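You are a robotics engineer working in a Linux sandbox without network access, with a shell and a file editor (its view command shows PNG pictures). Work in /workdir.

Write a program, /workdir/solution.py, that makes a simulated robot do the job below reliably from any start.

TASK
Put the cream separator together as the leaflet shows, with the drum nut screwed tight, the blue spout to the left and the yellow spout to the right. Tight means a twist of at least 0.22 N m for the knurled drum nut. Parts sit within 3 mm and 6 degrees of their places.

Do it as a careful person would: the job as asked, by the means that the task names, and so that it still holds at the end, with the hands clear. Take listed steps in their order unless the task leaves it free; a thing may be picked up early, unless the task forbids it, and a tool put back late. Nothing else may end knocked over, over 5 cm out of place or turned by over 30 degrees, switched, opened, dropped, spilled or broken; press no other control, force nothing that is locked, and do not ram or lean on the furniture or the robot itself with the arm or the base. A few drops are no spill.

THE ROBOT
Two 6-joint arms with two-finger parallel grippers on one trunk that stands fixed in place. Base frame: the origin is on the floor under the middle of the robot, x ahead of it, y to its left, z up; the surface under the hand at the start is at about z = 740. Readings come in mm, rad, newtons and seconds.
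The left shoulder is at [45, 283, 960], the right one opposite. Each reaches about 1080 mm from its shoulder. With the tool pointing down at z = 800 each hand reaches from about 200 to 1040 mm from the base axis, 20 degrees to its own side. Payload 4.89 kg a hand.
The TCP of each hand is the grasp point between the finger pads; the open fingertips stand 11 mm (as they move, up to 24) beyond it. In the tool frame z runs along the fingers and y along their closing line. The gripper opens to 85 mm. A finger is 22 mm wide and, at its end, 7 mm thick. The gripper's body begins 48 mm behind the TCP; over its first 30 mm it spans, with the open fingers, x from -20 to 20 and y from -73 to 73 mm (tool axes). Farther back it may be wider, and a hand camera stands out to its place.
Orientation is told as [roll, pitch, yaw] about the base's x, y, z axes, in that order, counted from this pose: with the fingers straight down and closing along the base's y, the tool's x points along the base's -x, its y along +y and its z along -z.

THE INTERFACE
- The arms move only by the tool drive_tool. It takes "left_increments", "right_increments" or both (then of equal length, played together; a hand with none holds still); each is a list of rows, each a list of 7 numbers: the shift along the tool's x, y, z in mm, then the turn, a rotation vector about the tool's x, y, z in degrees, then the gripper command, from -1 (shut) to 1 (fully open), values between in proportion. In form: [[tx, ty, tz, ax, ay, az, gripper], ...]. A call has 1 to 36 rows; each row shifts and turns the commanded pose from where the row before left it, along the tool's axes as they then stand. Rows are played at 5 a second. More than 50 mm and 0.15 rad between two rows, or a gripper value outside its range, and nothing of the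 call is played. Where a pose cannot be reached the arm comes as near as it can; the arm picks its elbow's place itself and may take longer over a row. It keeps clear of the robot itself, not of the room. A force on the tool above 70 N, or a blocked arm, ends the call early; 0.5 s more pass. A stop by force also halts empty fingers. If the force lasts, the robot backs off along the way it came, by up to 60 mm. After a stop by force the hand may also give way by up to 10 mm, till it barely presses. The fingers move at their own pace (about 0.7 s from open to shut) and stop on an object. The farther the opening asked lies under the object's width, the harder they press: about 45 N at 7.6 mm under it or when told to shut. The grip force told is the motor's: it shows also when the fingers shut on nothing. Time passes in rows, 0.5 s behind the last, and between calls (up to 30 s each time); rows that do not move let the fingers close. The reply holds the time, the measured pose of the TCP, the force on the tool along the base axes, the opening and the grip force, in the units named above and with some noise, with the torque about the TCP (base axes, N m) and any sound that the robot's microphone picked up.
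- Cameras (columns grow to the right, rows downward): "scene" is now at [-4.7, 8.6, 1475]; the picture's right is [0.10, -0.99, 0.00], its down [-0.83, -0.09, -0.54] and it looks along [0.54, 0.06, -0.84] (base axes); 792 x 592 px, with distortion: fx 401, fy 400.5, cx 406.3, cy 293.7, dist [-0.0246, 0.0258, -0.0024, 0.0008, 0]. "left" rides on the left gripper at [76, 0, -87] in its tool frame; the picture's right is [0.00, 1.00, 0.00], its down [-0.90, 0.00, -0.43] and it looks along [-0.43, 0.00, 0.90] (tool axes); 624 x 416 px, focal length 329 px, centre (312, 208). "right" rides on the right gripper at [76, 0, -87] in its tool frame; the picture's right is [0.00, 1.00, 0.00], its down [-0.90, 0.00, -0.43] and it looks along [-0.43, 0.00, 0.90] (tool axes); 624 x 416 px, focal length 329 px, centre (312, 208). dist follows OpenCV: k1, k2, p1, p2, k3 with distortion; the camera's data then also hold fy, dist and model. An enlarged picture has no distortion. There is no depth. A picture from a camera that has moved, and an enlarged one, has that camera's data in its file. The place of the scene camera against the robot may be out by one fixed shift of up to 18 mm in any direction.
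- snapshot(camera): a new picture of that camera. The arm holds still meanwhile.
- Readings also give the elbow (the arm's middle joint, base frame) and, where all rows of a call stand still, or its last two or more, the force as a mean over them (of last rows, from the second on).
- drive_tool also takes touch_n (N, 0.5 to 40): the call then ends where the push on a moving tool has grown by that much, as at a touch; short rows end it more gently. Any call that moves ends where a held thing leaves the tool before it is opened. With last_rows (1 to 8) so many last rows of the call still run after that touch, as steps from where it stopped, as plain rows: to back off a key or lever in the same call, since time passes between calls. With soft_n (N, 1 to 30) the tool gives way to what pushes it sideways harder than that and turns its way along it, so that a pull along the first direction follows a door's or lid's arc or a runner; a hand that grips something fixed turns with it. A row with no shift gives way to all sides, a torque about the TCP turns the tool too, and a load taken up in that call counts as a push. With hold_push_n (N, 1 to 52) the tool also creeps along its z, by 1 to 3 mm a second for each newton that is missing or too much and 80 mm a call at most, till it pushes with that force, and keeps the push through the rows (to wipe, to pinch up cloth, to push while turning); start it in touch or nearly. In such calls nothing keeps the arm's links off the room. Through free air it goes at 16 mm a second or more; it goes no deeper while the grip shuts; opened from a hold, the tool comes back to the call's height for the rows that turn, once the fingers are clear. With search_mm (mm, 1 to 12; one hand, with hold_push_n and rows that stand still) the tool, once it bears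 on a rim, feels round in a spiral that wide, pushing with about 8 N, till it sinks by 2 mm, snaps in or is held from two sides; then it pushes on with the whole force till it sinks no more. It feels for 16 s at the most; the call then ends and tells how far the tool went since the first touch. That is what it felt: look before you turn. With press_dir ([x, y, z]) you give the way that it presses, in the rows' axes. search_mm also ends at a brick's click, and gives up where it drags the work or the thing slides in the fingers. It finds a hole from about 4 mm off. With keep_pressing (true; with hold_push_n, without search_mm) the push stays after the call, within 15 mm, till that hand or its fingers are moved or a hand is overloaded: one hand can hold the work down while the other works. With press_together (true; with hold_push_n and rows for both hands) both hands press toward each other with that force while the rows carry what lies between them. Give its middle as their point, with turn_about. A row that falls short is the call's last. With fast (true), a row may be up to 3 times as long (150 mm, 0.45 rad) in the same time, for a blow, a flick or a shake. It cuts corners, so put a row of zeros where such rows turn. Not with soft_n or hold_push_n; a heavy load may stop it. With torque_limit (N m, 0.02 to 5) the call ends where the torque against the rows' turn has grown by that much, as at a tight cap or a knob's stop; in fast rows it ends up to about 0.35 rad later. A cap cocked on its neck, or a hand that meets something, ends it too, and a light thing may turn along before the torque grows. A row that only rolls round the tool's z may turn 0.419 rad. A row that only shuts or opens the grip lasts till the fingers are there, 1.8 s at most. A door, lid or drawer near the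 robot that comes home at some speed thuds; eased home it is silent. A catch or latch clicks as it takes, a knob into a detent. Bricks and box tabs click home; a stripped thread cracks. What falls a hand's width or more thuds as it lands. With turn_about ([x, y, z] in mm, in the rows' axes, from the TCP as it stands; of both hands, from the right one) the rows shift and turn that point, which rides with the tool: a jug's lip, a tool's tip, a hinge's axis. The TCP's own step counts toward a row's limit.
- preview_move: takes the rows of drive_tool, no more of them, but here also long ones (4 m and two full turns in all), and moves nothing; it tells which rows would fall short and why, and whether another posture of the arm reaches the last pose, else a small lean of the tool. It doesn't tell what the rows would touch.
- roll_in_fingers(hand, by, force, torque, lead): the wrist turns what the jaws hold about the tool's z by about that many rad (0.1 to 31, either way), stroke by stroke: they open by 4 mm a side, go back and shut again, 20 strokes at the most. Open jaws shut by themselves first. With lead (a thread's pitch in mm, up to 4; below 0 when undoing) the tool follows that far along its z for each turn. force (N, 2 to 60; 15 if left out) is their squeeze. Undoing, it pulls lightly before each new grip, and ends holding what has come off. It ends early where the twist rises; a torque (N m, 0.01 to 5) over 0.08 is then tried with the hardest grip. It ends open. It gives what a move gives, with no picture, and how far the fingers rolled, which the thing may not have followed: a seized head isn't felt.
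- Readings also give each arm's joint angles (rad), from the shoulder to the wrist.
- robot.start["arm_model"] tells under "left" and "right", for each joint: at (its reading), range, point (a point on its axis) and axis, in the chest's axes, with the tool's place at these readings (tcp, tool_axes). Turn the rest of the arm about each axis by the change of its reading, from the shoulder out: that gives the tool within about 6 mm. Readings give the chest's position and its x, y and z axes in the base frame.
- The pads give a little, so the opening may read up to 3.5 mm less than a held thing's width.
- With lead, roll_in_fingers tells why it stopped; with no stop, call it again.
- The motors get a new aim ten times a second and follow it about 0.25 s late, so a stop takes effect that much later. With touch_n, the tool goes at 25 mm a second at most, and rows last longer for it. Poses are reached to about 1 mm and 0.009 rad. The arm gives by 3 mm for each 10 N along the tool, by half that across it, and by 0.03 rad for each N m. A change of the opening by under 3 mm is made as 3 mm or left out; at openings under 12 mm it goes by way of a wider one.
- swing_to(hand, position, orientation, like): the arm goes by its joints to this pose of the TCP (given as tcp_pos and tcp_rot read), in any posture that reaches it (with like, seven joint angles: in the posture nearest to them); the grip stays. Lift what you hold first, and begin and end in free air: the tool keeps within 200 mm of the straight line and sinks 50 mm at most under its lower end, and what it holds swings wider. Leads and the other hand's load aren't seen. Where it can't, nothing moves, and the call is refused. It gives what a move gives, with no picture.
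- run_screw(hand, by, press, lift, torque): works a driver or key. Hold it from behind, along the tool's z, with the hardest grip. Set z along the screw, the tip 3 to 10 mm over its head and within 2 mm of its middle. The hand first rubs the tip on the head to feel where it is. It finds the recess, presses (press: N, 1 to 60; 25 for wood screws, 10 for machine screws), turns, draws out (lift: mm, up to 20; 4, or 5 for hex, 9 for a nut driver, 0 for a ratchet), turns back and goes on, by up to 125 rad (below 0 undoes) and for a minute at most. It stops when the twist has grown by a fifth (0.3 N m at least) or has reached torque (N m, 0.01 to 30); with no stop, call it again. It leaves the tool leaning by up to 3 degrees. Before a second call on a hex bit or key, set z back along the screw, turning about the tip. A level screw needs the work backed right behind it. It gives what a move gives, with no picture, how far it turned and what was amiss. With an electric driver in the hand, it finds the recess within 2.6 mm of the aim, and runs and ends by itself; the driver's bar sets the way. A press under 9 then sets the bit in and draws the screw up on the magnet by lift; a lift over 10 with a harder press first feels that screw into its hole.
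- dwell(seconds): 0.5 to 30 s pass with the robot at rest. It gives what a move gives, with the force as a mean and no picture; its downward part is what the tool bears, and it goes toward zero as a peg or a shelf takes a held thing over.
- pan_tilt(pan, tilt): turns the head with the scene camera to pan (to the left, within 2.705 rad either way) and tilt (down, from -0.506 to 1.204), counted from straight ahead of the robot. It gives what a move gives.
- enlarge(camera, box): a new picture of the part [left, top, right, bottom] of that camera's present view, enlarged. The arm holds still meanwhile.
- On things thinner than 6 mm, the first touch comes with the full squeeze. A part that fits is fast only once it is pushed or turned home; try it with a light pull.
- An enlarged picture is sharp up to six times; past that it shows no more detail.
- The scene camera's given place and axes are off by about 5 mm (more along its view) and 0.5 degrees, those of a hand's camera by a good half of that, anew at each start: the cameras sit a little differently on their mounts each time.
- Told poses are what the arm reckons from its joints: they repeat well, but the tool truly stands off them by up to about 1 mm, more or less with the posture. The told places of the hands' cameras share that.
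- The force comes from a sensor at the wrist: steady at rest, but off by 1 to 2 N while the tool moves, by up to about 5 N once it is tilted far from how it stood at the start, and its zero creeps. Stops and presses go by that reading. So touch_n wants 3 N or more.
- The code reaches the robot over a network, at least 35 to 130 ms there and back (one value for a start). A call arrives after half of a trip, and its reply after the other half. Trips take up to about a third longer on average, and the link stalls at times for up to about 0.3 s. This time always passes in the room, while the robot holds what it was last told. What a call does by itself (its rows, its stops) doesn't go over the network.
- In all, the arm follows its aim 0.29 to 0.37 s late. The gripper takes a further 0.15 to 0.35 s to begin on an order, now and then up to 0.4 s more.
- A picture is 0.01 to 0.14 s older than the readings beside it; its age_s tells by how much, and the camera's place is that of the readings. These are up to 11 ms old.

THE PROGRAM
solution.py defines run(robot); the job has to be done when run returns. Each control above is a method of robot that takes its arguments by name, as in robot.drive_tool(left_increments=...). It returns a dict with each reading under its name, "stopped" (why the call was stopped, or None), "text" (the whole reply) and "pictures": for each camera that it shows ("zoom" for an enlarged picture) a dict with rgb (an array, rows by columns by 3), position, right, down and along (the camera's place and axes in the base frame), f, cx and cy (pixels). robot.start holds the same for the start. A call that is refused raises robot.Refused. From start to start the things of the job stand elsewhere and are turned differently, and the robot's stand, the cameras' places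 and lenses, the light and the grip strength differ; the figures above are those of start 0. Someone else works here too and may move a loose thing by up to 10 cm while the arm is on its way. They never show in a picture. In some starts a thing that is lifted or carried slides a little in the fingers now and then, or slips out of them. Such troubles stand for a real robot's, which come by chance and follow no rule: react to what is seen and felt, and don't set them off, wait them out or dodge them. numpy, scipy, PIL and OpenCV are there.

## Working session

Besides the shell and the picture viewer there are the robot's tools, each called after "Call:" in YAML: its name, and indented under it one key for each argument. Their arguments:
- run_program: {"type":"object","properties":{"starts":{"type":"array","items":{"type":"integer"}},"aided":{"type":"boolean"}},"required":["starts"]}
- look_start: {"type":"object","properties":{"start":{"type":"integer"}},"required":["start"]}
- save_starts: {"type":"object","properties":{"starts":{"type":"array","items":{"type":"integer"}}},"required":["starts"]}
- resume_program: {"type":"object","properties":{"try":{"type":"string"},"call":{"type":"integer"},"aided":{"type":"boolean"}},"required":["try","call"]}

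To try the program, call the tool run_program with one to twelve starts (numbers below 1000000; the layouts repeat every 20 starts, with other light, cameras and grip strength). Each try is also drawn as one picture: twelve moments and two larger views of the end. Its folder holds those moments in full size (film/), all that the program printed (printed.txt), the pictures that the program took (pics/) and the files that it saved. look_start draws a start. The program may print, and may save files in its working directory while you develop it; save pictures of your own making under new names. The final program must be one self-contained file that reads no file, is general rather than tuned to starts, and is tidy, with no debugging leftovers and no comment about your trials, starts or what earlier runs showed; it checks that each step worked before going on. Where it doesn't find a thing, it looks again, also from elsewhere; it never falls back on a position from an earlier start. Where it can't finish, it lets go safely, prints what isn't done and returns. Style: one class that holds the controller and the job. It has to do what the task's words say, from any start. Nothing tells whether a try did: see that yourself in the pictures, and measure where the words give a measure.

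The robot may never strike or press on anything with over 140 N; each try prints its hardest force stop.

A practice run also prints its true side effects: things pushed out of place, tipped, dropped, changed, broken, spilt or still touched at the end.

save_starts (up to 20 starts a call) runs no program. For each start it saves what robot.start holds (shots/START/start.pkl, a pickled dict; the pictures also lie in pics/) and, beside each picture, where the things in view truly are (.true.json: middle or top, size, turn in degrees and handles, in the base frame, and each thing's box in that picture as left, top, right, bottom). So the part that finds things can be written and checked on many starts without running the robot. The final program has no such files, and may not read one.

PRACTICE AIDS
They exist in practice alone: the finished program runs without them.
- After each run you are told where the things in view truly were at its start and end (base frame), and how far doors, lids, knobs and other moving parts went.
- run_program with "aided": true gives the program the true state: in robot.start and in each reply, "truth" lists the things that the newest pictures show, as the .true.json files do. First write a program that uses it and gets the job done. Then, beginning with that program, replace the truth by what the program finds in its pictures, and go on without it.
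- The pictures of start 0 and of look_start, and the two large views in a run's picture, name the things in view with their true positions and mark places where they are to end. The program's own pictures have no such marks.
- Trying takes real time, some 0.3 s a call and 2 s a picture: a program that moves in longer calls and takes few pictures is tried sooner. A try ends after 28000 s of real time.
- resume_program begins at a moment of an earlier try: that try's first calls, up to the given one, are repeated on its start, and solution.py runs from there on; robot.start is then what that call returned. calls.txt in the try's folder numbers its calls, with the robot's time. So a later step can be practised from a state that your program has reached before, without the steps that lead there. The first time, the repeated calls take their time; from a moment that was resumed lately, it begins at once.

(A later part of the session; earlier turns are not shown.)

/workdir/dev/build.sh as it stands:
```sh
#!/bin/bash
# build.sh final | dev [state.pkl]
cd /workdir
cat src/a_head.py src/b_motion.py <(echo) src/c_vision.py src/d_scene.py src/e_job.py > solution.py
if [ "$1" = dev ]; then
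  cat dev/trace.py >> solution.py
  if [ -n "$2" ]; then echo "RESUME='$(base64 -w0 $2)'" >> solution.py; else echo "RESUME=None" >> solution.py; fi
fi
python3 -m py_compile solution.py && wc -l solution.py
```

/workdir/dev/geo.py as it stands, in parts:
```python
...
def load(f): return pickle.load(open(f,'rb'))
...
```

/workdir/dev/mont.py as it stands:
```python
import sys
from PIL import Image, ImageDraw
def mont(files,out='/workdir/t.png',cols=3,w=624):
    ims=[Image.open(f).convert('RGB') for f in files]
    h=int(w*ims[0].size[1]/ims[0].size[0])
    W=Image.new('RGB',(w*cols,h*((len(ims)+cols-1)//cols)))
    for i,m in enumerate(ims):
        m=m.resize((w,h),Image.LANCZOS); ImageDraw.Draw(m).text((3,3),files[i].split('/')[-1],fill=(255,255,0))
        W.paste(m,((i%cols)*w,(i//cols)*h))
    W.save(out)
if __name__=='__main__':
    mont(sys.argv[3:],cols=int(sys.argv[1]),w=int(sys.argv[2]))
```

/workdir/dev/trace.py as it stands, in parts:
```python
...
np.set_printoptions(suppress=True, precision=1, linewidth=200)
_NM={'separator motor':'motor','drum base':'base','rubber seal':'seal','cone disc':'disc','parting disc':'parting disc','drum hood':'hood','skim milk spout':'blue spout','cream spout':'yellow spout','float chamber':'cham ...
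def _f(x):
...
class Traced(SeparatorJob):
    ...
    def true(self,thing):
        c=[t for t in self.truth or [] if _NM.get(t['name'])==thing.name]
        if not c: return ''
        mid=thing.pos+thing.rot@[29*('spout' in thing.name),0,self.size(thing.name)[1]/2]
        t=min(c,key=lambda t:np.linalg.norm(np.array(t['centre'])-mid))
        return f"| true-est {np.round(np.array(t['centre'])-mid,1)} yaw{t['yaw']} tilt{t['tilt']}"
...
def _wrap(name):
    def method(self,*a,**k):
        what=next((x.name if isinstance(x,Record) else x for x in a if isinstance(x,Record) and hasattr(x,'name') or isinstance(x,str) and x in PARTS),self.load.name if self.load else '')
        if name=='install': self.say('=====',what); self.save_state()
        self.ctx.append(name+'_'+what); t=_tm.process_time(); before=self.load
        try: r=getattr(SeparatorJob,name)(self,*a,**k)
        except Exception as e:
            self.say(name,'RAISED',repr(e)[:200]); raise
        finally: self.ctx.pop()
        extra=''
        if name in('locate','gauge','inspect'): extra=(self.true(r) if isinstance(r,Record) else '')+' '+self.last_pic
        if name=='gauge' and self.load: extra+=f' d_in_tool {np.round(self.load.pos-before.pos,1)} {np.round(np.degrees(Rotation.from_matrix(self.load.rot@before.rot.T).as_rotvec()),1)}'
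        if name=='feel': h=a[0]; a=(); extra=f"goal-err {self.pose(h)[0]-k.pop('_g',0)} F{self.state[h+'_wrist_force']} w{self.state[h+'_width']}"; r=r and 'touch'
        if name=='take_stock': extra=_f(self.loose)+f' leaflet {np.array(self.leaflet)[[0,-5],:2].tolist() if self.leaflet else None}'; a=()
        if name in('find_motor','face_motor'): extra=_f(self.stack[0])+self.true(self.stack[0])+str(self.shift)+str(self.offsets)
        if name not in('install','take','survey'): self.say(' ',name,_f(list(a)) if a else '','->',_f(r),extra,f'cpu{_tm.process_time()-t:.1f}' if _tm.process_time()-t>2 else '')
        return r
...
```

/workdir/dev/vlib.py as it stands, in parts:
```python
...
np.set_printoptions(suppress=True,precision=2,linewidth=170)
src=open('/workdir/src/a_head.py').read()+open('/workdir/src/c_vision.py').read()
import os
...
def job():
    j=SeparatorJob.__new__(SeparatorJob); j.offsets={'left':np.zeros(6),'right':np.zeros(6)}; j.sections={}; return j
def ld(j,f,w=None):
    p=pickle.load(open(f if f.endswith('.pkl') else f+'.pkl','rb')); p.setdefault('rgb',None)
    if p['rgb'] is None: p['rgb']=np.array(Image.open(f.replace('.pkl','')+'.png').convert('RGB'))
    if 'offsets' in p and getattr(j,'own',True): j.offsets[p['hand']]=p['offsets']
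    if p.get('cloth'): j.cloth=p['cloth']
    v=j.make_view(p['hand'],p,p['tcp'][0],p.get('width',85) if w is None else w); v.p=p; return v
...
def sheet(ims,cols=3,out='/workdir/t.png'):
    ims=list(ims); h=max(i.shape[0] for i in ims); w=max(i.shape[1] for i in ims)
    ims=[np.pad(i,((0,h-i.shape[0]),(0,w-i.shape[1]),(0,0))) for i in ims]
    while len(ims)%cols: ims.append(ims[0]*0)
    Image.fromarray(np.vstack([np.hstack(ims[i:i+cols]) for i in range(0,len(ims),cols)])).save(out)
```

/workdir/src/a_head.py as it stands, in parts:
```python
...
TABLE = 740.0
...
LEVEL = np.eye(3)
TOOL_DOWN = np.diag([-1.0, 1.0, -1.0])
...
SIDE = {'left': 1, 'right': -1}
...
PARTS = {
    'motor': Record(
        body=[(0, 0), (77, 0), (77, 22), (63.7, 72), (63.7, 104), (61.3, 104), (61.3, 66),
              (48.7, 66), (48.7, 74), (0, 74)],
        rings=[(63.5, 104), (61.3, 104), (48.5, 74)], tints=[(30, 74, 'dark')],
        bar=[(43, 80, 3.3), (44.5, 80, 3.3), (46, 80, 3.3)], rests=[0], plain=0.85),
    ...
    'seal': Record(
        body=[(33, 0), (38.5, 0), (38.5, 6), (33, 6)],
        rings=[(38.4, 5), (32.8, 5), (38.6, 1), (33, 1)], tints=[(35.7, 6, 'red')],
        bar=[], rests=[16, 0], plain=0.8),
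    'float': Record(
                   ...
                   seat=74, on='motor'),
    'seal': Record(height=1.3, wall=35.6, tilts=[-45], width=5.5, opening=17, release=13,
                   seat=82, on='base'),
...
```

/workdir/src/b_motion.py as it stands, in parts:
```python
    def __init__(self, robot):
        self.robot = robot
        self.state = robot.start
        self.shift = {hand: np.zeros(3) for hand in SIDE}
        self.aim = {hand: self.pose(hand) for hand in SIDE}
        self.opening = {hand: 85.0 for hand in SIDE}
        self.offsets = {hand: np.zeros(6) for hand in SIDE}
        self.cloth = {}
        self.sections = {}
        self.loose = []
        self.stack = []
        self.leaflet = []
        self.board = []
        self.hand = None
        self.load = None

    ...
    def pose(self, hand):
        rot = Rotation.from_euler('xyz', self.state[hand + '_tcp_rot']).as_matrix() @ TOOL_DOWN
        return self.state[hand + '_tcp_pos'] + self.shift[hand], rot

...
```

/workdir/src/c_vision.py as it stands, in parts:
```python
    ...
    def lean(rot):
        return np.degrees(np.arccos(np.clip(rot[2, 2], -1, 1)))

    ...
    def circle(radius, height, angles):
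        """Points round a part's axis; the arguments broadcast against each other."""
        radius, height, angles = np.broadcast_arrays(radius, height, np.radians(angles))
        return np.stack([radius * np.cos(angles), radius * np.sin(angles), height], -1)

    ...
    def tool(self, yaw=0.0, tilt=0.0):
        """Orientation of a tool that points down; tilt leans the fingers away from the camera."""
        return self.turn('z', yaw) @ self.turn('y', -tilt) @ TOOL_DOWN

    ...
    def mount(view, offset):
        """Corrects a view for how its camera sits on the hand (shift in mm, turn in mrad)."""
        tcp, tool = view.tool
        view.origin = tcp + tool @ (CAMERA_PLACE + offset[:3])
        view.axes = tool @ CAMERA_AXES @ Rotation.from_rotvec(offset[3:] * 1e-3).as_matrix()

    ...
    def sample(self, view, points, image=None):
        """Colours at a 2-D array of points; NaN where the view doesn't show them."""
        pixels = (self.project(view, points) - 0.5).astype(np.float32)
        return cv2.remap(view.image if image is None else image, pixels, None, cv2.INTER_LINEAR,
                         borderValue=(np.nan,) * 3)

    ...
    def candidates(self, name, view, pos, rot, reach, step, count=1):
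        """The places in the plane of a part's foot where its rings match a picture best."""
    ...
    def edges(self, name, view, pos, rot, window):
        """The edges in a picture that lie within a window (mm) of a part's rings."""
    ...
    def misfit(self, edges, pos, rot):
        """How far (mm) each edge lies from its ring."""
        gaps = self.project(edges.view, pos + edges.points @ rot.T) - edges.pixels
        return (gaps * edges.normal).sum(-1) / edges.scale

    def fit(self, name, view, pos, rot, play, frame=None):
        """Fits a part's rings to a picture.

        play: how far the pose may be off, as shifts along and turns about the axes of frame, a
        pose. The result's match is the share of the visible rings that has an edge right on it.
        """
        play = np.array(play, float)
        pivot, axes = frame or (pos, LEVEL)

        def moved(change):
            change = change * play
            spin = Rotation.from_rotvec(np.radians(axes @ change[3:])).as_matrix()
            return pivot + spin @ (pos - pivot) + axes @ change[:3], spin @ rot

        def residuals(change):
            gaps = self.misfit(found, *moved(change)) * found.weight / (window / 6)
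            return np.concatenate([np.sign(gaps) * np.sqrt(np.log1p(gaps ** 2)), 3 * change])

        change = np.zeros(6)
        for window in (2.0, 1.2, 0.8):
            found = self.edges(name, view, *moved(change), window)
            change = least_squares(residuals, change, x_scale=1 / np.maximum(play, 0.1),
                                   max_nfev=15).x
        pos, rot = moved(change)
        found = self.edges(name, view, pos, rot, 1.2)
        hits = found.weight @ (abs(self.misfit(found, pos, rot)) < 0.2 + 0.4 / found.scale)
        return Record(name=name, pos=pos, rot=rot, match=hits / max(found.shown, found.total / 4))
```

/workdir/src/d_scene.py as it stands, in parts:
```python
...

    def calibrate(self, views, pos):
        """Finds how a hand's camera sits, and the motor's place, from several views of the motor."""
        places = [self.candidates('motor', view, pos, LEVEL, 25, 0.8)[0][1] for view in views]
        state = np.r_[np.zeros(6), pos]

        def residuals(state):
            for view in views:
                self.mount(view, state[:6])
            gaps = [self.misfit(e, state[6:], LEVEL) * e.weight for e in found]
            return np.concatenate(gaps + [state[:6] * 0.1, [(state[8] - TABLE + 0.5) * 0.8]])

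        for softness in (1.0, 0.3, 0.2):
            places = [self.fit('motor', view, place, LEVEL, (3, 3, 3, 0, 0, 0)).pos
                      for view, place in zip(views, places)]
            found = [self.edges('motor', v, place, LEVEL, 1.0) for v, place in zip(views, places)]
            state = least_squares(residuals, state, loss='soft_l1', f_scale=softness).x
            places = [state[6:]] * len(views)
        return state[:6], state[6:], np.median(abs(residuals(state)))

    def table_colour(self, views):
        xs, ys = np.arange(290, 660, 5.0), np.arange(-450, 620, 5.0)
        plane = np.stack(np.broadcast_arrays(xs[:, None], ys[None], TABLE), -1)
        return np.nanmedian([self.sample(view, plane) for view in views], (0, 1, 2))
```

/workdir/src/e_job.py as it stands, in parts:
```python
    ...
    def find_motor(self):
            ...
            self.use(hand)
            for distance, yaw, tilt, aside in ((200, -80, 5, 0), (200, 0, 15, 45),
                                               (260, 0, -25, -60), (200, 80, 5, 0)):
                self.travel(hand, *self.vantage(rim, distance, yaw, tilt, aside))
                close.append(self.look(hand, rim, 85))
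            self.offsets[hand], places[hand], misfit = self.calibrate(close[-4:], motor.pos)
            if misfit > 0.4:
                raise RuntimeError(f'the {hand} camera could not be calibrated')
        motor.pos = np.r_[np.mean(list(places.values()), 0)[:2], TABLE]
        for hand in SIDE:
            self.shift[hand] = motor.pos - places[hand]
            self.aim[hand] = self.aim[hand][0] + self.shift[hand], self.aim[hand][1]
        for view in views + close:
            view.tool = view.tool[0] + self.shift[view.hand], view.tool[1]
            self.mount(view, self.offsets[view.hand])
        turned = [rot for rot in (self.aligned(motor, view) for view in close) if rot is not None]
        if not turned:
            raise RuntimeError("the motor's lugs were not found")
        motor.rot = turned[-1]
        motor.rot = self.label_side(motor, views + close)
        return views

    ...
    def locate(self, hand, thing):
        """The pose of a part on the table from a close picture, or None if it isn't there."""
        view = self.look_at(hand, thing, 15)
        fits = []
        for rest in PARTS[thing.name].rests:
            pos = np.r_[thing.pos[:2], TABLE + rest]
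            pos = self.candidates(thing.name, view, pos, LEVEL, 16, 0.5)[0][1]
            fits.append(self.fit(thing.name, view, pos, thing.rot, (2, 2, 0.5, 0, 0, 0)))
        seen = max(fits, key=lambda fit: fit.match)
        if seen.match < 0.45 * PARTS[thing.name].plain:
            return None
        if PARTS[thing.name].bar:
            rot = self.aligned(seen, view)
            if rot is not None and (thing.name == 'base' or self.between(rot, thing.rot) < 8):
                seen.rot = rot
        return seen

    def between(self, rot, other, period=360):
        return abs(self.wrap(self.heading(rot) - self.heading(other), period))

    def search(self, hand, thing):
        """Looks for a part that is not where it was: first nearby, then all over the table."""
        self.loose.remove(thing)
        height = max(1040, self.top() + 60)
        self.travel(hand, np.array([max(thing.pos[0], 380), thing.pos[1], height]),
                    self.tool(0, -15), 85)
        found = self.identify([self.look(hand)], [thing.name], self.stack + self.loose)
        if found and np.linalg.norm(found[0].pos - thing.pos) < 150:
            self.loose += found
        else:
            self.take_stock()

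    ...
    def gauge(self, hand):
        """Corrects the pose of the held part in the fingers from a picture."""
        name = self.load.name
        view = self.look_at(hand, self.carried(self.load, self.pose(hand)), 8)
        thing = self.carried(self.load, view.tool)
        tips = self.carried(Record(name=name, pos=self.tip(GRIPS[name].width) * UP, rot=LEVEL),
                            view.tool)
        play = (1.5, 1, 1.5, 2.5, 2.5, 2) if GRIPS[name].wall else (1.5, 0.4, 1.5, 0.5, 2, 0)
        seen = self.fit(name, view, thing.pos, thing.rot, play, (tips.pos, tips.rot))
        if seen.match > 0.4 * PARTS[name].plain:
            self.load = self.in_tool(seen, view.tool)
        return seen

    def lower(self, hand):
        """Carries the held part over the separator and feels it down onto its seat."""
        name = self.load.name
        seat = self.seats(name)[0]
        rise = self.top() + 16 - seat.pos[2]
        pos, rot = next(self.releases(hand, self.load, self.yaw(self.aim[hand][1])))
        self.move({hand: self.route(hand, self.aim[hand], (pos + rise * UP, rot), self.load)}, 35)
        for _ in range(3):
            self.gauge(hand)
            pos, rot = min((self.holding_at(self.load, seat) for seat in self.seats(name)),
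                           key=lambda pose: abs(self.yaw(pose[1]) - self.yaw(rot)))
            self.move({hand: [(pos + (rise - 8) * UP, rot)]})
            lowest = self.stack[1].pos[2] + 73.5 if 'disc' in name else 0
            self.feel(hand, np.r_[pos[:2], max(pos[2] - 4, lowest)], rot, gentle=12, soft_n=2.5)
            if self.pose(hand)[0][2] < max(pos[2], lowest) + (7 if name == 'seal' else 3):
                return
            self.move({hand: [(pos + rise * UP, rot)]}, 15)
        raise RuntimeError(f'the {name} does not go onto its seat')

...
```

```bash
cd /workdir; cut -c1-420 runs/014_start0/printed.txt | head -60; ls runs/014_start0
```

```text
[27s c22]   calibrate [<views>, [469.2 102.7 740. ]] -> [[-1.7 -0.4 -2.   1.4 -2.3 11.4], [469.9  99.9 741.6], 0.09]  
[44s c31]   calibrate [<views>, [469.2 102.7 740. ]] -> [[-1.6 -2.3  0.8  1.9 -1.3 10.8], [470.6 100.3 742.2], 0.10]  
[44s c31]   find_motor  -> <views> <motor [470.3 100.1 740. ] h-90.9 l0.0 m1.27>| true-est [-0.3 -0.1  0. ] yaw-90.0 tilt0{'left': array([ 0.3,  0.2, -1.6]), 'right': array([-0.3, -0.2, -2.2])}{'left': array([-1.7, -0.4, -2. ,  1.4, -2.3, 11.4]), 'right': array([-1.6, -2.3,  0.8,  1.9, -1.3, 10.8])} cpu4.4
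[44s c31]   take_stock  -> None [<bowl [597.4 506.5 740. ] h0.0 l0.0 m1.20>, <blue spout [312.  399.9 740. ] h93.1 l0.0 m1.33>, <yellow spout [ 297.6 -240.3  740. ] h-88.0 l0.0 m1.27>, <chamber [586.  264.8 740. ] h0.0 l0.0 m1.29>, <base [298.  -93.8 740. ] h0.0 l0.0 m1.13>, <hood [ 443.5 -323.3  740. ] h0.0 l0.0 m1.23>, <seal [273.5 177.5 756. ] h0.0 l0.0 m1.28>, <float [426.  422.4 740. ] h0.0 l0.0 m1.27>, <parting
[44s c31]   face_motor  -> None <motor [470.3 100.1 740. ] h-90.9 l0.0 m1.27>| true-est [-0.3 -0.1  0. ] yaw-90.0 tilt0{'left': array([ 0.3,  0.2, -1.6]), 'right': array([-0.3, -0.2, -2.2])}{'left': array([-1.7, -0.4, -2. ,  1.4, -2.3, 11.4]), 'right': array([-1.6, -2.3,  0.8,  1.9, -1.3, 10.8])} 
[44s c31] ===== base
[44s c32]   plan [<base [298.  -93.8 740. ] h0.0 l0.0 m1.13>] -> [right, <way yaw0 t0 s0 out0>]  
[62s c34]   locate [right, <base [298.  -93.8 740. ] h0.0 l0.0 m1.13>] -> <base [295.1 -91.9 740.3] h95.4 l0.0 m0.81> | true-est [-0.1 -0.1 -0.8] yaw-84.0 tilt0 v017_locate_base 
[67s c36]   feel free at [294.9 -91.2 848.4] vs goal [-0.2  0.7  0. ] F[0.9, 0.2, 0.1] w46.0
[68s c37]   grip [right, 0] -> 23.50  
[73s c40]   gauge [right] -> <base [470.4 100.7 859.2] h89.2 l0.2 m0.74> | true-est [-0.4 -0.4  0.3] yaw-90.0 tilt0 v018_gauge_base d_in_tool [-0.4 -0.3  0.7] [-0.1  0.  -0. ] 
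[78s c42]   feel touch at [470.1 100.1 922.5] vs goal [ 0.4 -0.1  3.8] F[-0.2, 0.1, -2.7] w23.5
[80s c43]   grip [right, 42] -> 42.00  
[84s c47]   inspect [right, <base [470.3 100.1 814. ] h-90.9 l0.0>] -> <base [470.8 100.6 814.3] h89.3 l0.2 m0.79> | true-est [-0.8 -0.4 -0.8] yaw-90.0 tilt0 v019_inspect_base 
[84s c47] ===== seal
[88s c49]   plan [<seal [273.5 177.5 756. ] h0.0 l0.0 m1.28>] -> [left, <way yaw30 t-45 s-1 out0>]  
[91s c51]   locate [left, <seal [273.5 177.5 756. ] h0.0 l0.0 m1.28>] -> <seal [273.3 176.6 756.2] h0.0 l0.0 m0.53> | true-est [-0.3 -0.6 -0.2] yaw-95.0 tilt0 v020_locate_seal 
[95s c53]   feel free at [299.8 150.8 782.7] vs goal [0.5 0.3 0.1] F[0.8, 2.0, -2.3] w16.8
[96s c54]   grip [left, 0] -> 0.00  
[98s c55]   grip [left, 17] -> 16.80  
[100s c57]   plan [<seal [273.3 176.6 756.2] h0.0 l0.0 m1.28>] -> [left, <way yaw30 t-45 s-1 out0>]  
[101s c59]   locate [left, <seal [273.3 176.6 756.2] h0.0 l0.0 m1.28>] -> <seal [274.8 173.7 755.5] h0.0 l0.0 m0.60> | true-est [-1.8 -0.7  0.5] yaw-96.0 tilt0 v021_locate_seal 
[105s c61]   feel free at [301.3 147.3 782. ] vs goal [ 0.5 -0.3  0.1] F[0.6, 2.1, -2.4] w16.8
[106s c62]   grip [left, 0] -> 5.50  
[111s c65]   gauge [left] -> <seal [471.9 101.7 947.6] h-16.0 l1.2 m0.29> | true-est [0.1 0.2 1.4] yaw-117.0 tilt0 v022_gauge_seal d_in_tool [0. 0. 0.] [0. 0. 0.] 
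[119s c67]   feel touch at [488.6  67.7 849. ] vs goal [-0.7 -1.1  4.4] F[0.9, 1.1, -1.8] w5.5
[121s c68]   grip [left, 13] -> 12.80  
[126s c72]   inspect [left, <seal [470.8 100.6 822. ] h0.0 l0.0>] -> <seal [471.8 100.7 823.5] h0.0 l0.3 m0.47> | true-est [ 0.2 -0.7 -0.5] yaw-118.0 tilt2 v023_inspect_seal 
[126s c72] ===== disc
[129s c74]   plan [<disc [ 560.2 -359.8  740. ] h0.0 l0.0 m1.29>] -> [right, <way yaw0 t0 s0 out0>]  
[131s c76]   locate [right, <disc [ 560.2 -359.8  740. ] h0.0 l0.0 m1.29>] -> <disc [ 560.3 -359.1  739.7] h0.0 l0.0 m0.80> | true-est [-1.3  0.1 -0.2] yaw-50.0 tilt0 v024_locate_disc 
[135s c78]   feel free at [ 560.9 -359.3  784. ] vs goal [ 0.6 -0.2  0.1] F[-0.7, 0.4, 0.0] w48.0
[137s c79]   grip [right, 0] -> 30.50  
[137s c79] take RAISED ValueError('The truth value of an array with more than one element is ambiguous. Use a.any() or a.all()')
[137s c79] install RAISED ValueError('The truth value of an array with more than one element is ambiguous. Use a.any() or a.all()')
Traceback (most recent call last):
  File "solution.py", line 1156, in run
    job.assemble()
    ~~~~~~~~~~~~^^
  File "solution.py", line 1054, in assemble
    self.install(ORDER[len(self.stack) - 1])
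    ~~~~~~~~~~~~^^^^^^^^^^^^^^^^^^^^^^^^^^^^
  File "solution.py", line 1118, in method
    try: r=getattr(SeparatorJob,name)(self,*a,**k)
           ~~~~~~~~~~~~~~~~~~~~~~~~~~^^^^^^^^^^^^^
  File "solution.py", line 1038, in install
    hand = self.take(name)
  File "solution.py", line 1118, in method
    try: r=getattr(SeparatorJob,name)(self,*a,**k)
           ~~~~~~~~~~~~~~~~~~~~~~~~~~^^^^^^^^^^^^^
  File "solution.py", line 930, in take
    self.loose.remove(thing)
    ~~~~~~~~~~~~~~~~~^^^^^^^
ValueError: The truth value of an array with more than one element is ambiguous. Use a.any() or a.all()
[137s c79] end
calls.txt
film
film.png
pics
printed.txt
solution.py
state_c0031.pkl
state_c0047.pkl
state_c0072.pkl
v001_survey_.pkl
v001_survey_.png
v002_survey_.pkl
v002_survey_.png
v003_survey_.pkl
v003_survey_.png
v004_survey_.pkl
v004_survey_.png
v005_survey_.pkl
v005_survey_.png
v006_survey_.pkl
v006_survey_.png
v007_survey_.pkl
v007_survey_.png
v008_survey_.pkl
v008_survey_.png
v009_find_motor_.pkl
v009_find_motor_.png
v010_find_motor_.pkl
v010_find_motor_.png
v011_find_motor_.pkl
v011_find_motor_.png
v012_find_motor_.pkl
v012_find_motor_.png
v013_find_motor_.pkl
v013_find_motor_.png
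v014_find_motor_.pkl
v014_find_motor_.png
v015_find_motor_.pkl
v015_find_motor_.png
v016_find_motor_.pkl
v016_find_motor_.png
v017_locate_base.pkl
v017_locate_base.png
v018_gauge_base.pkl
v018_gauge_base.png
v019_inspect_base.pkl
v019_inspect_base.png
v020_locate_seal.pkl
v020_locate_seal.png
v021_locate_seal.pkl
v021_locate_seal.png
v022_gauge_seal.pkl
v022_gauge_seal.png
v023_inspect_seal.pkl
v023_inspect_seal.png
v024_locate_disc.pkl
v024_locate_disc.png
```

```bash
cd /workdir/runs/014_start0; python3 ../../dev/mont.py 3 624 v018*.png v019*.png v020*.png v021*.png v022*.png v023*.png
```

```text
(no output)
```

View /workdir/t.png

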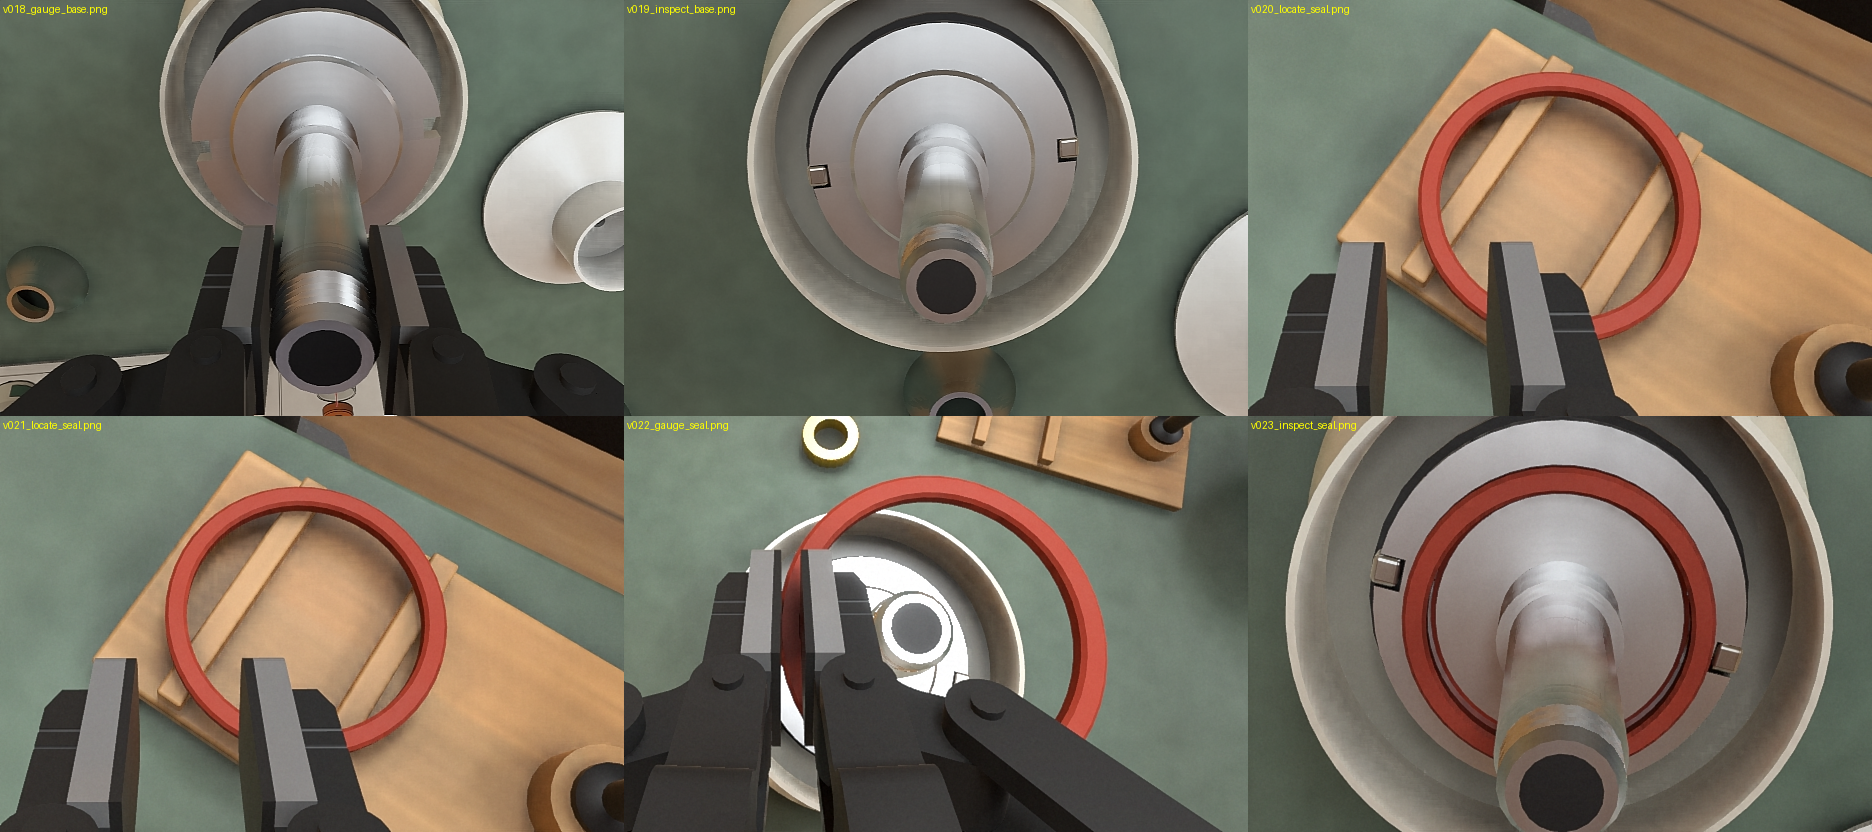

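```bash
cd /workdir/dev; cat > t11.py <<'E'
from vlib import *
j=job(); D='/workdir/runs/014_start0/'
ims=[]
for f,pos in (('v021_locate_seal',[274.8,173.7,755.5]),('v022_gauge_seal',[471.9,101.7,947.6]),('v023_inspect_seal',[471.8,100.7,823.5])):
    v=ld(j,D+f); t=j.fit('seal',v,np.array(pos),LEVEL,(2,2,2,2,2,0)); print(t.pos,j.lean(t.rot),t.match,v.origin)
    P=j.circle(np.arange(42,29,-0.05)[:,None],6,np.arange(0,360,0.2)[None])
    im=np.nan_to_num(j.sample(v,t.pos+P@t.rot.T)).astype(np.uint8)
    for r,z in PARTS['seal'].rings:
        Q=t.pos+j.circle(r,z,np.arange(0,360,2.))@t.rot.T; e=(v.origin-t.pos)@t.rot; q=j.circle(r,z,np.arange(0,360,2.)); q=q+(e-q)*((6-z)/(e[2]-z))
        for a in q: im[int(np.clip((42-np.hypot(*a[:2]))/.05,0,259)),int(np.degrees(np.arctan2(a[1],a[0]))%360*5)%1800]=(255,255,0) if z>3 else (0,255,255)
    for r in range(30,42): im[int((42-r)/.05),:12]=255
    ims.append(im)
sheet(ims,1)
E
python3 t11.py
```

```text
[274.68 173.61 755.46] 0.645775531138455 0.6450768446376697 [348.1  178.12 969.15]
[471.72 102.79 945.35] 0.5500612339571657 0.43818701740044586 [ 498.61   71.67 1090.34]
[472.2  100.9  823.81] 1.3553365872064518 0.4426420979429303 [ 399.13   81.45 1103.83]
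```

View /workdir/t.png

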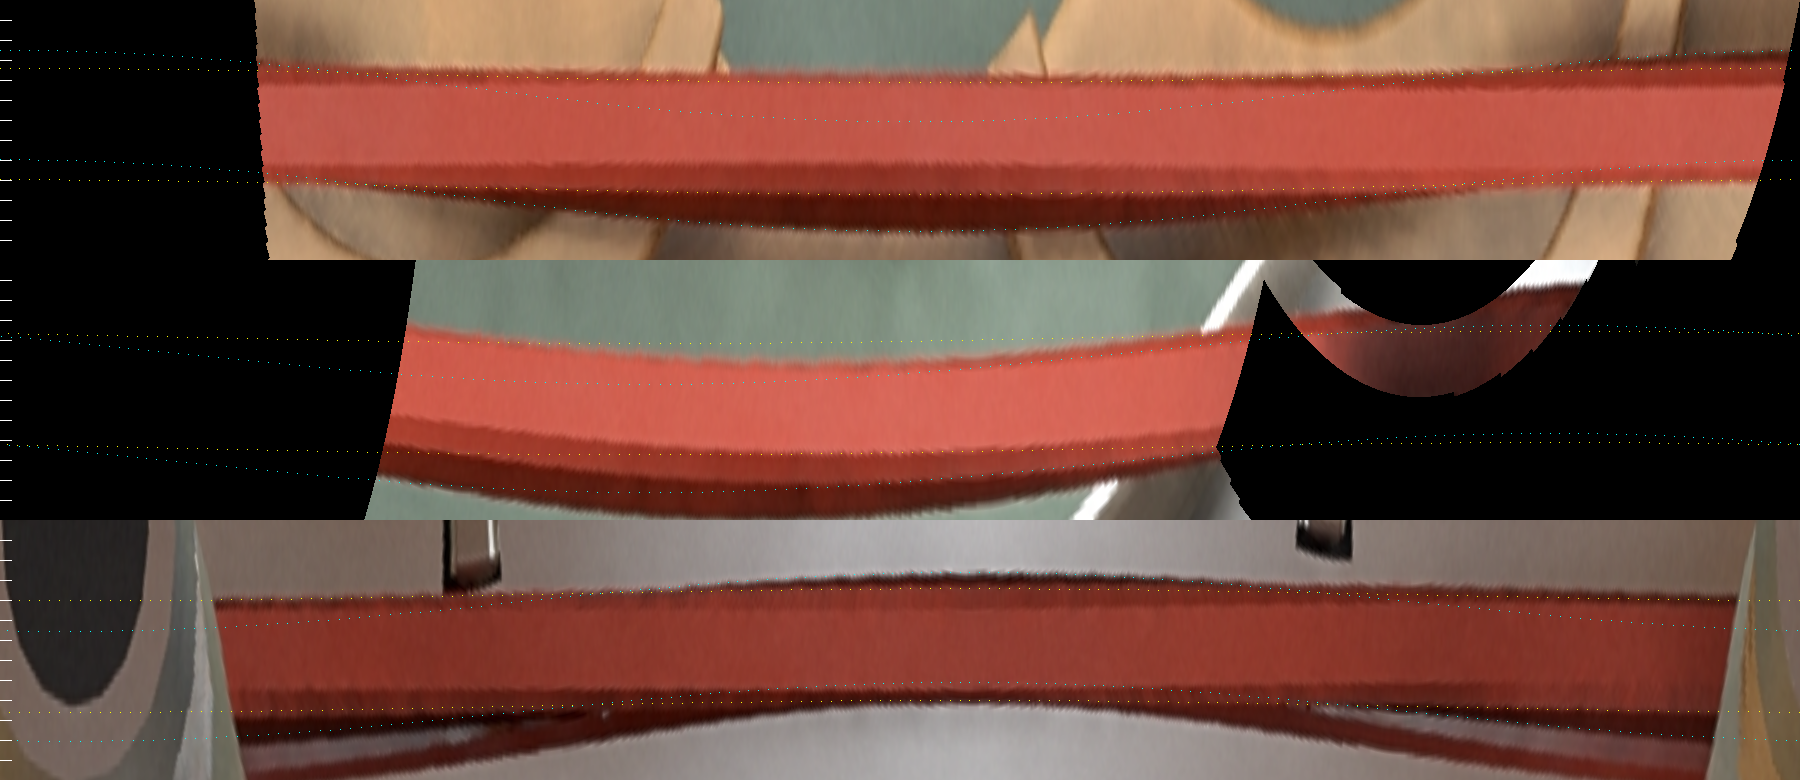

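```bash
cd /workdir/dev; cat > t11.py <<'E'
from vlib import *
j=job(); D='/workdir/runs/014_start0/'
rng=np.random.default_rng(0)
for rings in ([(38.4, 5), (32.8, 5), (38.6, 1), (33, 1)],[(38.5, 5), (32.8, 5), (38.5, 1), (32.8, 1),(37.7,6),(33.7,6)]):
  PARTS['seal'].rings=rings; PARTS['seal'].body=[(33.7,0),(37.7,0),(38.5,1),(38.5,5),(37.7,6),(33.7,6),(32.8,5),(32.8,1)]; j.sections={}
  for f,pos in (('v021_locate_seal',[274.8,173.7,755.5]),('v022_gauge_seal',[471.9,101.7,947.6]),('v023_inspect_seal',[471.8,100.7,823.5])):
    v=ld(j,D+f); R=[]; t0=time.time()
    for k in range(14):
        t=j.fit('seal',v,np.array(pos)+rng.normal(size=3)*[1,1,2],LEVEL,(2,2,2,2,2,0)); R.append((t.match,*t.pos,j.lean(t.rot)))
    print(f,(time.time()-t0)/14); print(np.array(sorted(R)[::-1])[[0,1,2,4,7,10,13]])
E
python3 t11.py
```

```text
v021_locate_seal 0.03502970082419259
[[  0.7  274.78 173.63 755.73   0.87]
 [  0.69 274.77 173.63 755.68   0.79]
 [  0.69 274.77 173.63 755.7    0.82]
 [  0.68 274.94 173.79 756.05   1.03]
 [  0.64 274.62 173.57 755.45   0.83]
 [  0.62 274.45 173.53 755.34   1.25]
 [  0.57 274.01 173.53 756.79   1.63]]
v022_gauge_seal 0.029789601053510393
[[  0.67 474.62 101.58 948.52   0.93]
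 [  0.62 474.27 101.76 947.83   0.45]
 [  0.6  473.67 101.73 947.53   1.02]
 [  0.48 473.02 103.05 947.76   0.44]
 [  0.4  474.2  102.34 949.16   1.78]
 [  0.29 471.53 102.09 947.34   1.64]
 [  0.15 468.79 100.52 949.97   0.82]]
v023_inspect_seal 0.03292872224535261
[[  0.48 471.69 100.64 824.18   0.49]
 [  0.46 471.83 100.72 823.19   0.07]
 [  0.45 472.09 100.79 824.26   2.41]
 [  0.45 472.16 100.82 823.97   1.87]
 [  0.44 472.33 101.13 822.73   2.63]
 [  0.44 471.97 100.81 823.7    1.7 ]
 [  0.4  472.58 100.5  821.91   2.52]]
v021_locate_seal 0.03698241710662842
[[  0.71 274.6  173.71 755.4    0.47]
 [  0.71 274.6  173.71 755.43   0.45]
 [  0.71 274.57 173.71 755.33   0.45]
 [  0.71 274.58 173.71 755.35   0.46]
 [  0.71 274.63 173.7  755.48   0.49]
 [  0.71 274.62 173.71 755.45   0.47]
 [  0.46 274.9  173.4  753.96   3.91]]
v022_gauge_seal 0.034064718655177524
[[  0.72 474.66 101.54 948.5    1.44]
 [  0.72 474.76 101.48 948.7    1.54]
 [  0.72 474.71 101.47 948.59   1.49]
 [  0.72 474.7  101.51 948.61   1.43]
 [  0.71 474.48 101.61 948.18   1.18]
 [  0.33 472.41 101.39 944.52   1.54]
 [  0.17 471.19 103.78 947.05   1.72]]
v023_inspect_seal 0.04230402197156634
[[  0.51 471.97 100.71 824.62   2.58]
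 [  0.51 472.06 100.71 824.37   2.31]
 [  0.51 472.02 100.71 824.41   2.48]
 [  0.5  472.09 100.72 824.27   2.26]
 [  0.47 472.02 100.62 824.01   2.94]
 [  0.32 472.41 102.35 819.85   2.94]
 [  0.23 470.82  97.68 820.01   2.05]]
```

```bash
cd /workdir/dev; cat > t12.py <<'E'
from vlib import *
import inspect as I
j=job(); j.own=False; D='/workdir/runs/014_start0/'
PARTS['seal'].rings=[(38.5, 5), (32.8, 5), (38.5, 1), (32.8, 1),(37.7,6),(33.7,6)]; PARTS['seal'].body=[(33.7,0),(37.7,0),(38.5,1),(38.5,5),(37.7,6),(33.7,6),(32.8,5),(32.8,1)]
def cal(views,pos,wz,free_r=False):
    places=[j.candidates('motor',v,pos,LEVEL,25,0.8)[0][1] for v in views]; state=np.r_[np.zeros(6),pos]
    def res(state):
        for v in views: j.mount(v,state[:6])
        return np.concatenate([j.misfit(e,state[6:],LEVEL)*e.weight for e in found]+[state[:6]*0.1,[(state[8]-TABLE)*wz]])
    for soft in (1,.3,.2):
        places=[j.fit('motor',v,p,LEVEL,(3,3,3,0,0,0)).pos for v,p in zip(views,places)]
        found=[j.edges('motor',v,p,LEVEL,1.) for v,p in zip(views,places)]
        state=least_squares(res,state,loss='soft_l1',f_scale=soft).x; places=[state[6:]]*len(views)
    print('  per view free fit',[np.round(j.fit('motor',v,state[6:],LEVEL,(3,3,3,0,0,0)).pos-state[6:],1).tolist() for v in views])
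    return state
for wz in (0.8,300):
    for h,k,sh in (('left',9,[.3,.2,-1.6]),('right',13,[-.3,-.2,-2.2])):
        j.offsets[h]=np.zeros(6); V=[ld(j,D+f'v{k+i:03d}_find_motor_') for i in range(4)]
        s=cal(V,np.array([470,100,740.]),wz); print(wz,h,s); j.offsets[h]=s[:6]; dz=740-s[8]
        for f,n,pos in (('v020_locate_seal','seal',[273.3,176.6,756]),('v021_locate_seal','seal',[274.6,173.7,755.5]),('v022_gauge_seal','seal',[474.6,101.5,948.5]),('v022_gauge_seal','base',[472,101,814]),('v023_inspect_seal','base',[470.5,100.3,814]),('v023_inspect_seal','seal',[472,100.7,824])) if h=='left' else (('v017_locate_base','base',[295,-92,740]),('v018_gauge_base','base',[470.4,100.7,859.2]),('v019_inspect_base','base',[470.5,100.5,814]),('v024_locate_disc','disc',[560,-359,740])):
            v=ld(j,D+f); v.tool=(v.tool[0]-sh+[0,0,dz],v.tool[1]); j.mount(v,s[:6])
            rng=np.random.default_rng(0)
            t=max([j.fit(n,v,np.array(pos)+rng.normal(size=3)*[1,1,1],LEVEL,(2,2,2,1.5*(n=='seal'),1.5*(n=='seal'),0)) for _ in range(8)],key=lambda t:t.match)
            tr=[x['centre'] for x in v.p['truth'] if x['name']=={'seal':'rubber seal','base':'drum base','disc':'cone disc'}[n]]
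            print('    ',f,n,t.pos,round(t.match,2),tr[:1])
E
python3 t12.py
```

```text
  per view free fit [[-0.0, 0.1, 0.0], [0.1, -0.2, 0.0], [0.1, 0.3, 0.7], [-0.1, 0.0, -0.0]]
0.8 left [ -1.67  -0.39  -2.01   1.39  -2.31  11.4  469.95  99.95 741.62]
     v020_locate_seal seal [274.11 176.54 755.25] 0.71 [[273.0, 176.0, 759.0]]
     v021_locate_seal seal [274.29 173.51 755.35] 0.71 [[273.0, 173.0, 759.0]]
     v022_gauge_seal seal [474.5  101.27 948.8 ] 0.72 [[472.0, 102.0, 952.0]]
     v022_gauge_seal base [472.06  99.7  813.87] 0.84 [[470.0, 100.0, 873.0]]
     v023_inspect_seal base [470.71 100.39 814.03] 0.68 [[470.0, 100.0, 873.0]]
     v023_inspect_seal seal [471.79 100.52 824.27] 0.51 [[472.0, 100.0, 826.0]]
  per view free fit [[0.1, -0.0, -0.1], [-0.0, -0.3, 0.1], [0.0, 0.1, 0.5], [-0.1, 0.0, 0.1]]
0.8 right [ -1.56  -2.28   0.82   1.9   -1.33  10.82 470.59 100.31 742.15]
     v017_locate_base base [295.26 -91.72 740.69] 0.8 [[295.0, -92.0, 799.0]]
     v018_gauge_base base [470.66 100.42 859.27] 0.68 [[470.0, 100.0, 919.0]]
     v019_inspect_base base [470.82 100.47 815.  ] 0.74 [[470.0, 100.0, 873.0]]
     v024_locate_disc disc [ 560.63 -358.92  739.65] 0.8 [[456.0, -133.0, 753.0]]
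  per view free fit [[-0.0, 0.0, 0.1], [0.1, -0.3, -0.0], [-0.0, 0.4, 0.8], [-0.0, 0.0, 0.0]]
300 left [ -0.99  -0.37  -0.06  -1.62  -1.89   3.97 469.94  99.95 740.  ]
     v020_locate_seal seal [272.85 175.98 755.91] 0.7 [[273.0, 176.0, 759.0]]
     v021_locate_seal seal [272.94 172.95 755.96] 0.71 [[273.0, 173.0, 759.0]]
     v022_gauge_seal seal [472.76 101.15 949.5 ] 0.71 [[472.0, 102.0, 952.0]]
     v022_gauge_seal base [470.07  99.96 813.05] 0.97 [[470.0, 100.0, 873.0]]
     v023_inspect_seal base [470.78 100.41 813.4 ] 0.61 [[470.0, 100.0, 873.0]]
     v023_inspect_seal seal [471.96 100.32 824.27] 0.52 [[472.0, 100.0, 826.0]]
  per view free fit [[0.1, -0.0, -0.1], [0.1, -0.5, -0.1], [-0.1, 0.3, 0.7], [-0.0, 0.1, 0.1]]
300 right [ -0.67  -2.21   3.44  -2.31  -1.05   1.06 470.56 100.33 740.  ]
     v017_locate_base base [295.5  -91.85 739.66] 0.86 [[295.0, -92.0, 799.0]]
     v018_gauge_base base [470.54 100.84 858.7 ] 0.72 [[470.0, 100.0, 919.0]]
     v019_inspect_base base [470.99 100.42 814.11] 0.76 [[470.0, 100.0, 873.0]]
     v024_locate_disc disc [ 560.54 -358.98  739.6 ] 0.8 [[456.0, -133.0, 753.0]]
```

```bash
cd /workdir; python3 - <<'E'
import json,glob
print(sorted({(t['centre'] if 'centre' in t else t.get('middle'))[2] for f in glob.glob('shots/*/pics/*scene.true.json') for t in (lambda d: d if isinstance(d,list) else d.get('things',[]))(json.load(open(f))) if t['name']=='separator motor'}))
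def sub(p,old,new,cnt=1):
    s=open(p).read(); assert old in s,(p,old); open(p,'w').write(s.replace(old,new) if cnt==0 else s.replace(old,new,cnt))
def between(p,a,b,new):
    s=open(p).read(); i=s.index(a); k=s.index(b,i) if b else len(s); open(p,'w').write(s[:i]+new+s[k:])
A,B,C,D,E=('src/'+f for f in('a_head.py','b_motion.py','c_vision.py','d_scene.py','e_job.py'))
sub(A,'''        body=[(33, 0), (38.5, 0), (38.5, 6), (33, 6)],
        rings=[(38.4, 5), (32.8, 5), (38.6, 1), (33, 1)], tints=[(35.7, 6, 'red')],
        bar=[], rests=[16, 0], plain=0.8),''','''        body=[(33.7, 0), (37.7, 0), (38.5, 1), (38.5, 5), (37.7, 6), (33.7, 6), (32.8, 5),
              (32.8, 1)],
        rings=[(38.5, 5), (32.8, 5), (38.5, 1), (32.8, 1), (37.7, 6), (33.7, 6)],
        tints=[(35.7, 6, 'red')], bar=[], rests=[16, 0], plain=0.75),''')
sub(A,"'seal': Record(height=1.3,","'seal': Record(height=0.6,")
sub(B,"        self.shift = {hand: np.zeros(3) for hand in SIDE}\n","")
sub(B,"return self.state[hand + '_tcp_pos'] + self.shift[hand], rot","return np.array(self.state[hand + '_tcp_pos'], float), rot")
between(C,"        change = np.zeros(6)\n        for window",None,'''        fits = []
        for change in [np.zeros(6)] + [s * axis for axis in np.eye(6)[play > 1.2] for s in (1, -1)]:
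            for window in (2.0, 1.2, 0.8):
                found = self.edges(name, view, *moved(change), window)
                change = least_squares(residuals, change, x_scale=1 / np.maximum(play, 0.1),
                                       max_nfev=15).x
            seen = Record(name=name)
            seen.pos, seen.rot = moved(change)
            found = self.edges(name, view, seen.pos, seen.rot, 1.2)
            hits = abs(self.misfit(found, seen.pos, seen.rot)) < 0.2 + 0.4 / found.scale
            seen.match = (found.weight @ hits / max(found.shown, found.total / 4) / PARTS[name].plain
                          - 0.01 * change @ change)
            fits.append(seen)
            if seen.match > 0.85:
                break
        return max(fits, key=lambda seen: seen.match)
''')
sub(C,"pose. The result's match is the share of the visible rings that has an edge right on it.","pose. The result's match is near 1 where the visible rings have edges right on them.")
between(D,"    def calibrate","    def table_colour",'''    def calibrate(self, views, pos):
        """Finds how a hand's camera sits, and the motor's place, from several views of the motor."""
        places = [self.candidates('motor', view, pos, LEVEL, 25, 0.8)[0][1] for view in views]
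        state = np.r_[np.zeros(6), pos[:2]]

        def residuals(state):
            for view in views:
                self.mount(view, state[:6])
            gaps = [self.misfit(e, np.r_[state[6:], TABLE], LEVEL) * e.weight for e in found]
            return np.concatenate(gaps + [state[:6] * 0.1])

        for softness in (1.0, 0.3, 0.2):
            places = [self.fit('motor', view, place, LEVEL, (3, 3, 3, 0, 0, 0)).pos
                      for view, place in zip(views, places)]
            found = [self.edges('motor', v, place, LEVEL, 1.0) for v, place in zip(views, places)]
            state = least_squares(residuals, state, loss='soft_l1', f_scale=softness).x
            places = [np.r_[state[6:], TABLE]] * len(views)
        return state[:6], places[0], np.median(abs(residuals(state)))

''')
between(E,"        motor.pos = np.r_[np.mean","        turned = [rot",'''        motor.pos = np.mean(list(places.values()), 0)
        for view in views:
            self.mount(view, self.offsets[view.hand])
''')
sub(E,"seen.match < 0.45 * PARTS[thing.name].plain","seen.match < 0.45")
sub(E,"seen.match > 0.4 * PARTS[name].plain","seen.match > 0.4")
sub(E,"self.loose.remove(thing)","self.forget(thing)",0)
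sub(E,"    def search(self, hand","""    def forget(self, thing):
        self.loose = [other for other in self.loose if other is not thing]

    def search(self, hand""")
sub(E,"rot, gentle=12, soft_n=2.5)","rot, gentle=12,\n                      soft_n=2.5 + self.lean(rot @ TOOL_DOWN) / 8)")
sub('dev/trace.py',"+str(self.shift)","")
E
cat > dev/ed.py <<'E'
def sub(p,old,new,cnt=1):
    s=open(p).read(); assert old in s,(p,old); open(p,'w').write(s.replace(old,new) if cnt==0 else s.replace(old,new,cnt))
def between(p,a,b,new):
    s=open(p).read(); i=s.index(a); k=s.index(b,i) if b else len(s); open(p,'w').write(s[:i]+new+s[k:])
A,B,C,D,E=('/workdir/src/'+f for f in('a_head.py','b_motion.py','c_vision.py','d_scene.py','e_job.py'))
T='/workdir/dev/trace.py'
E
dev/build.sh dev
```

```text
[792.0]
1166 solution.py
```

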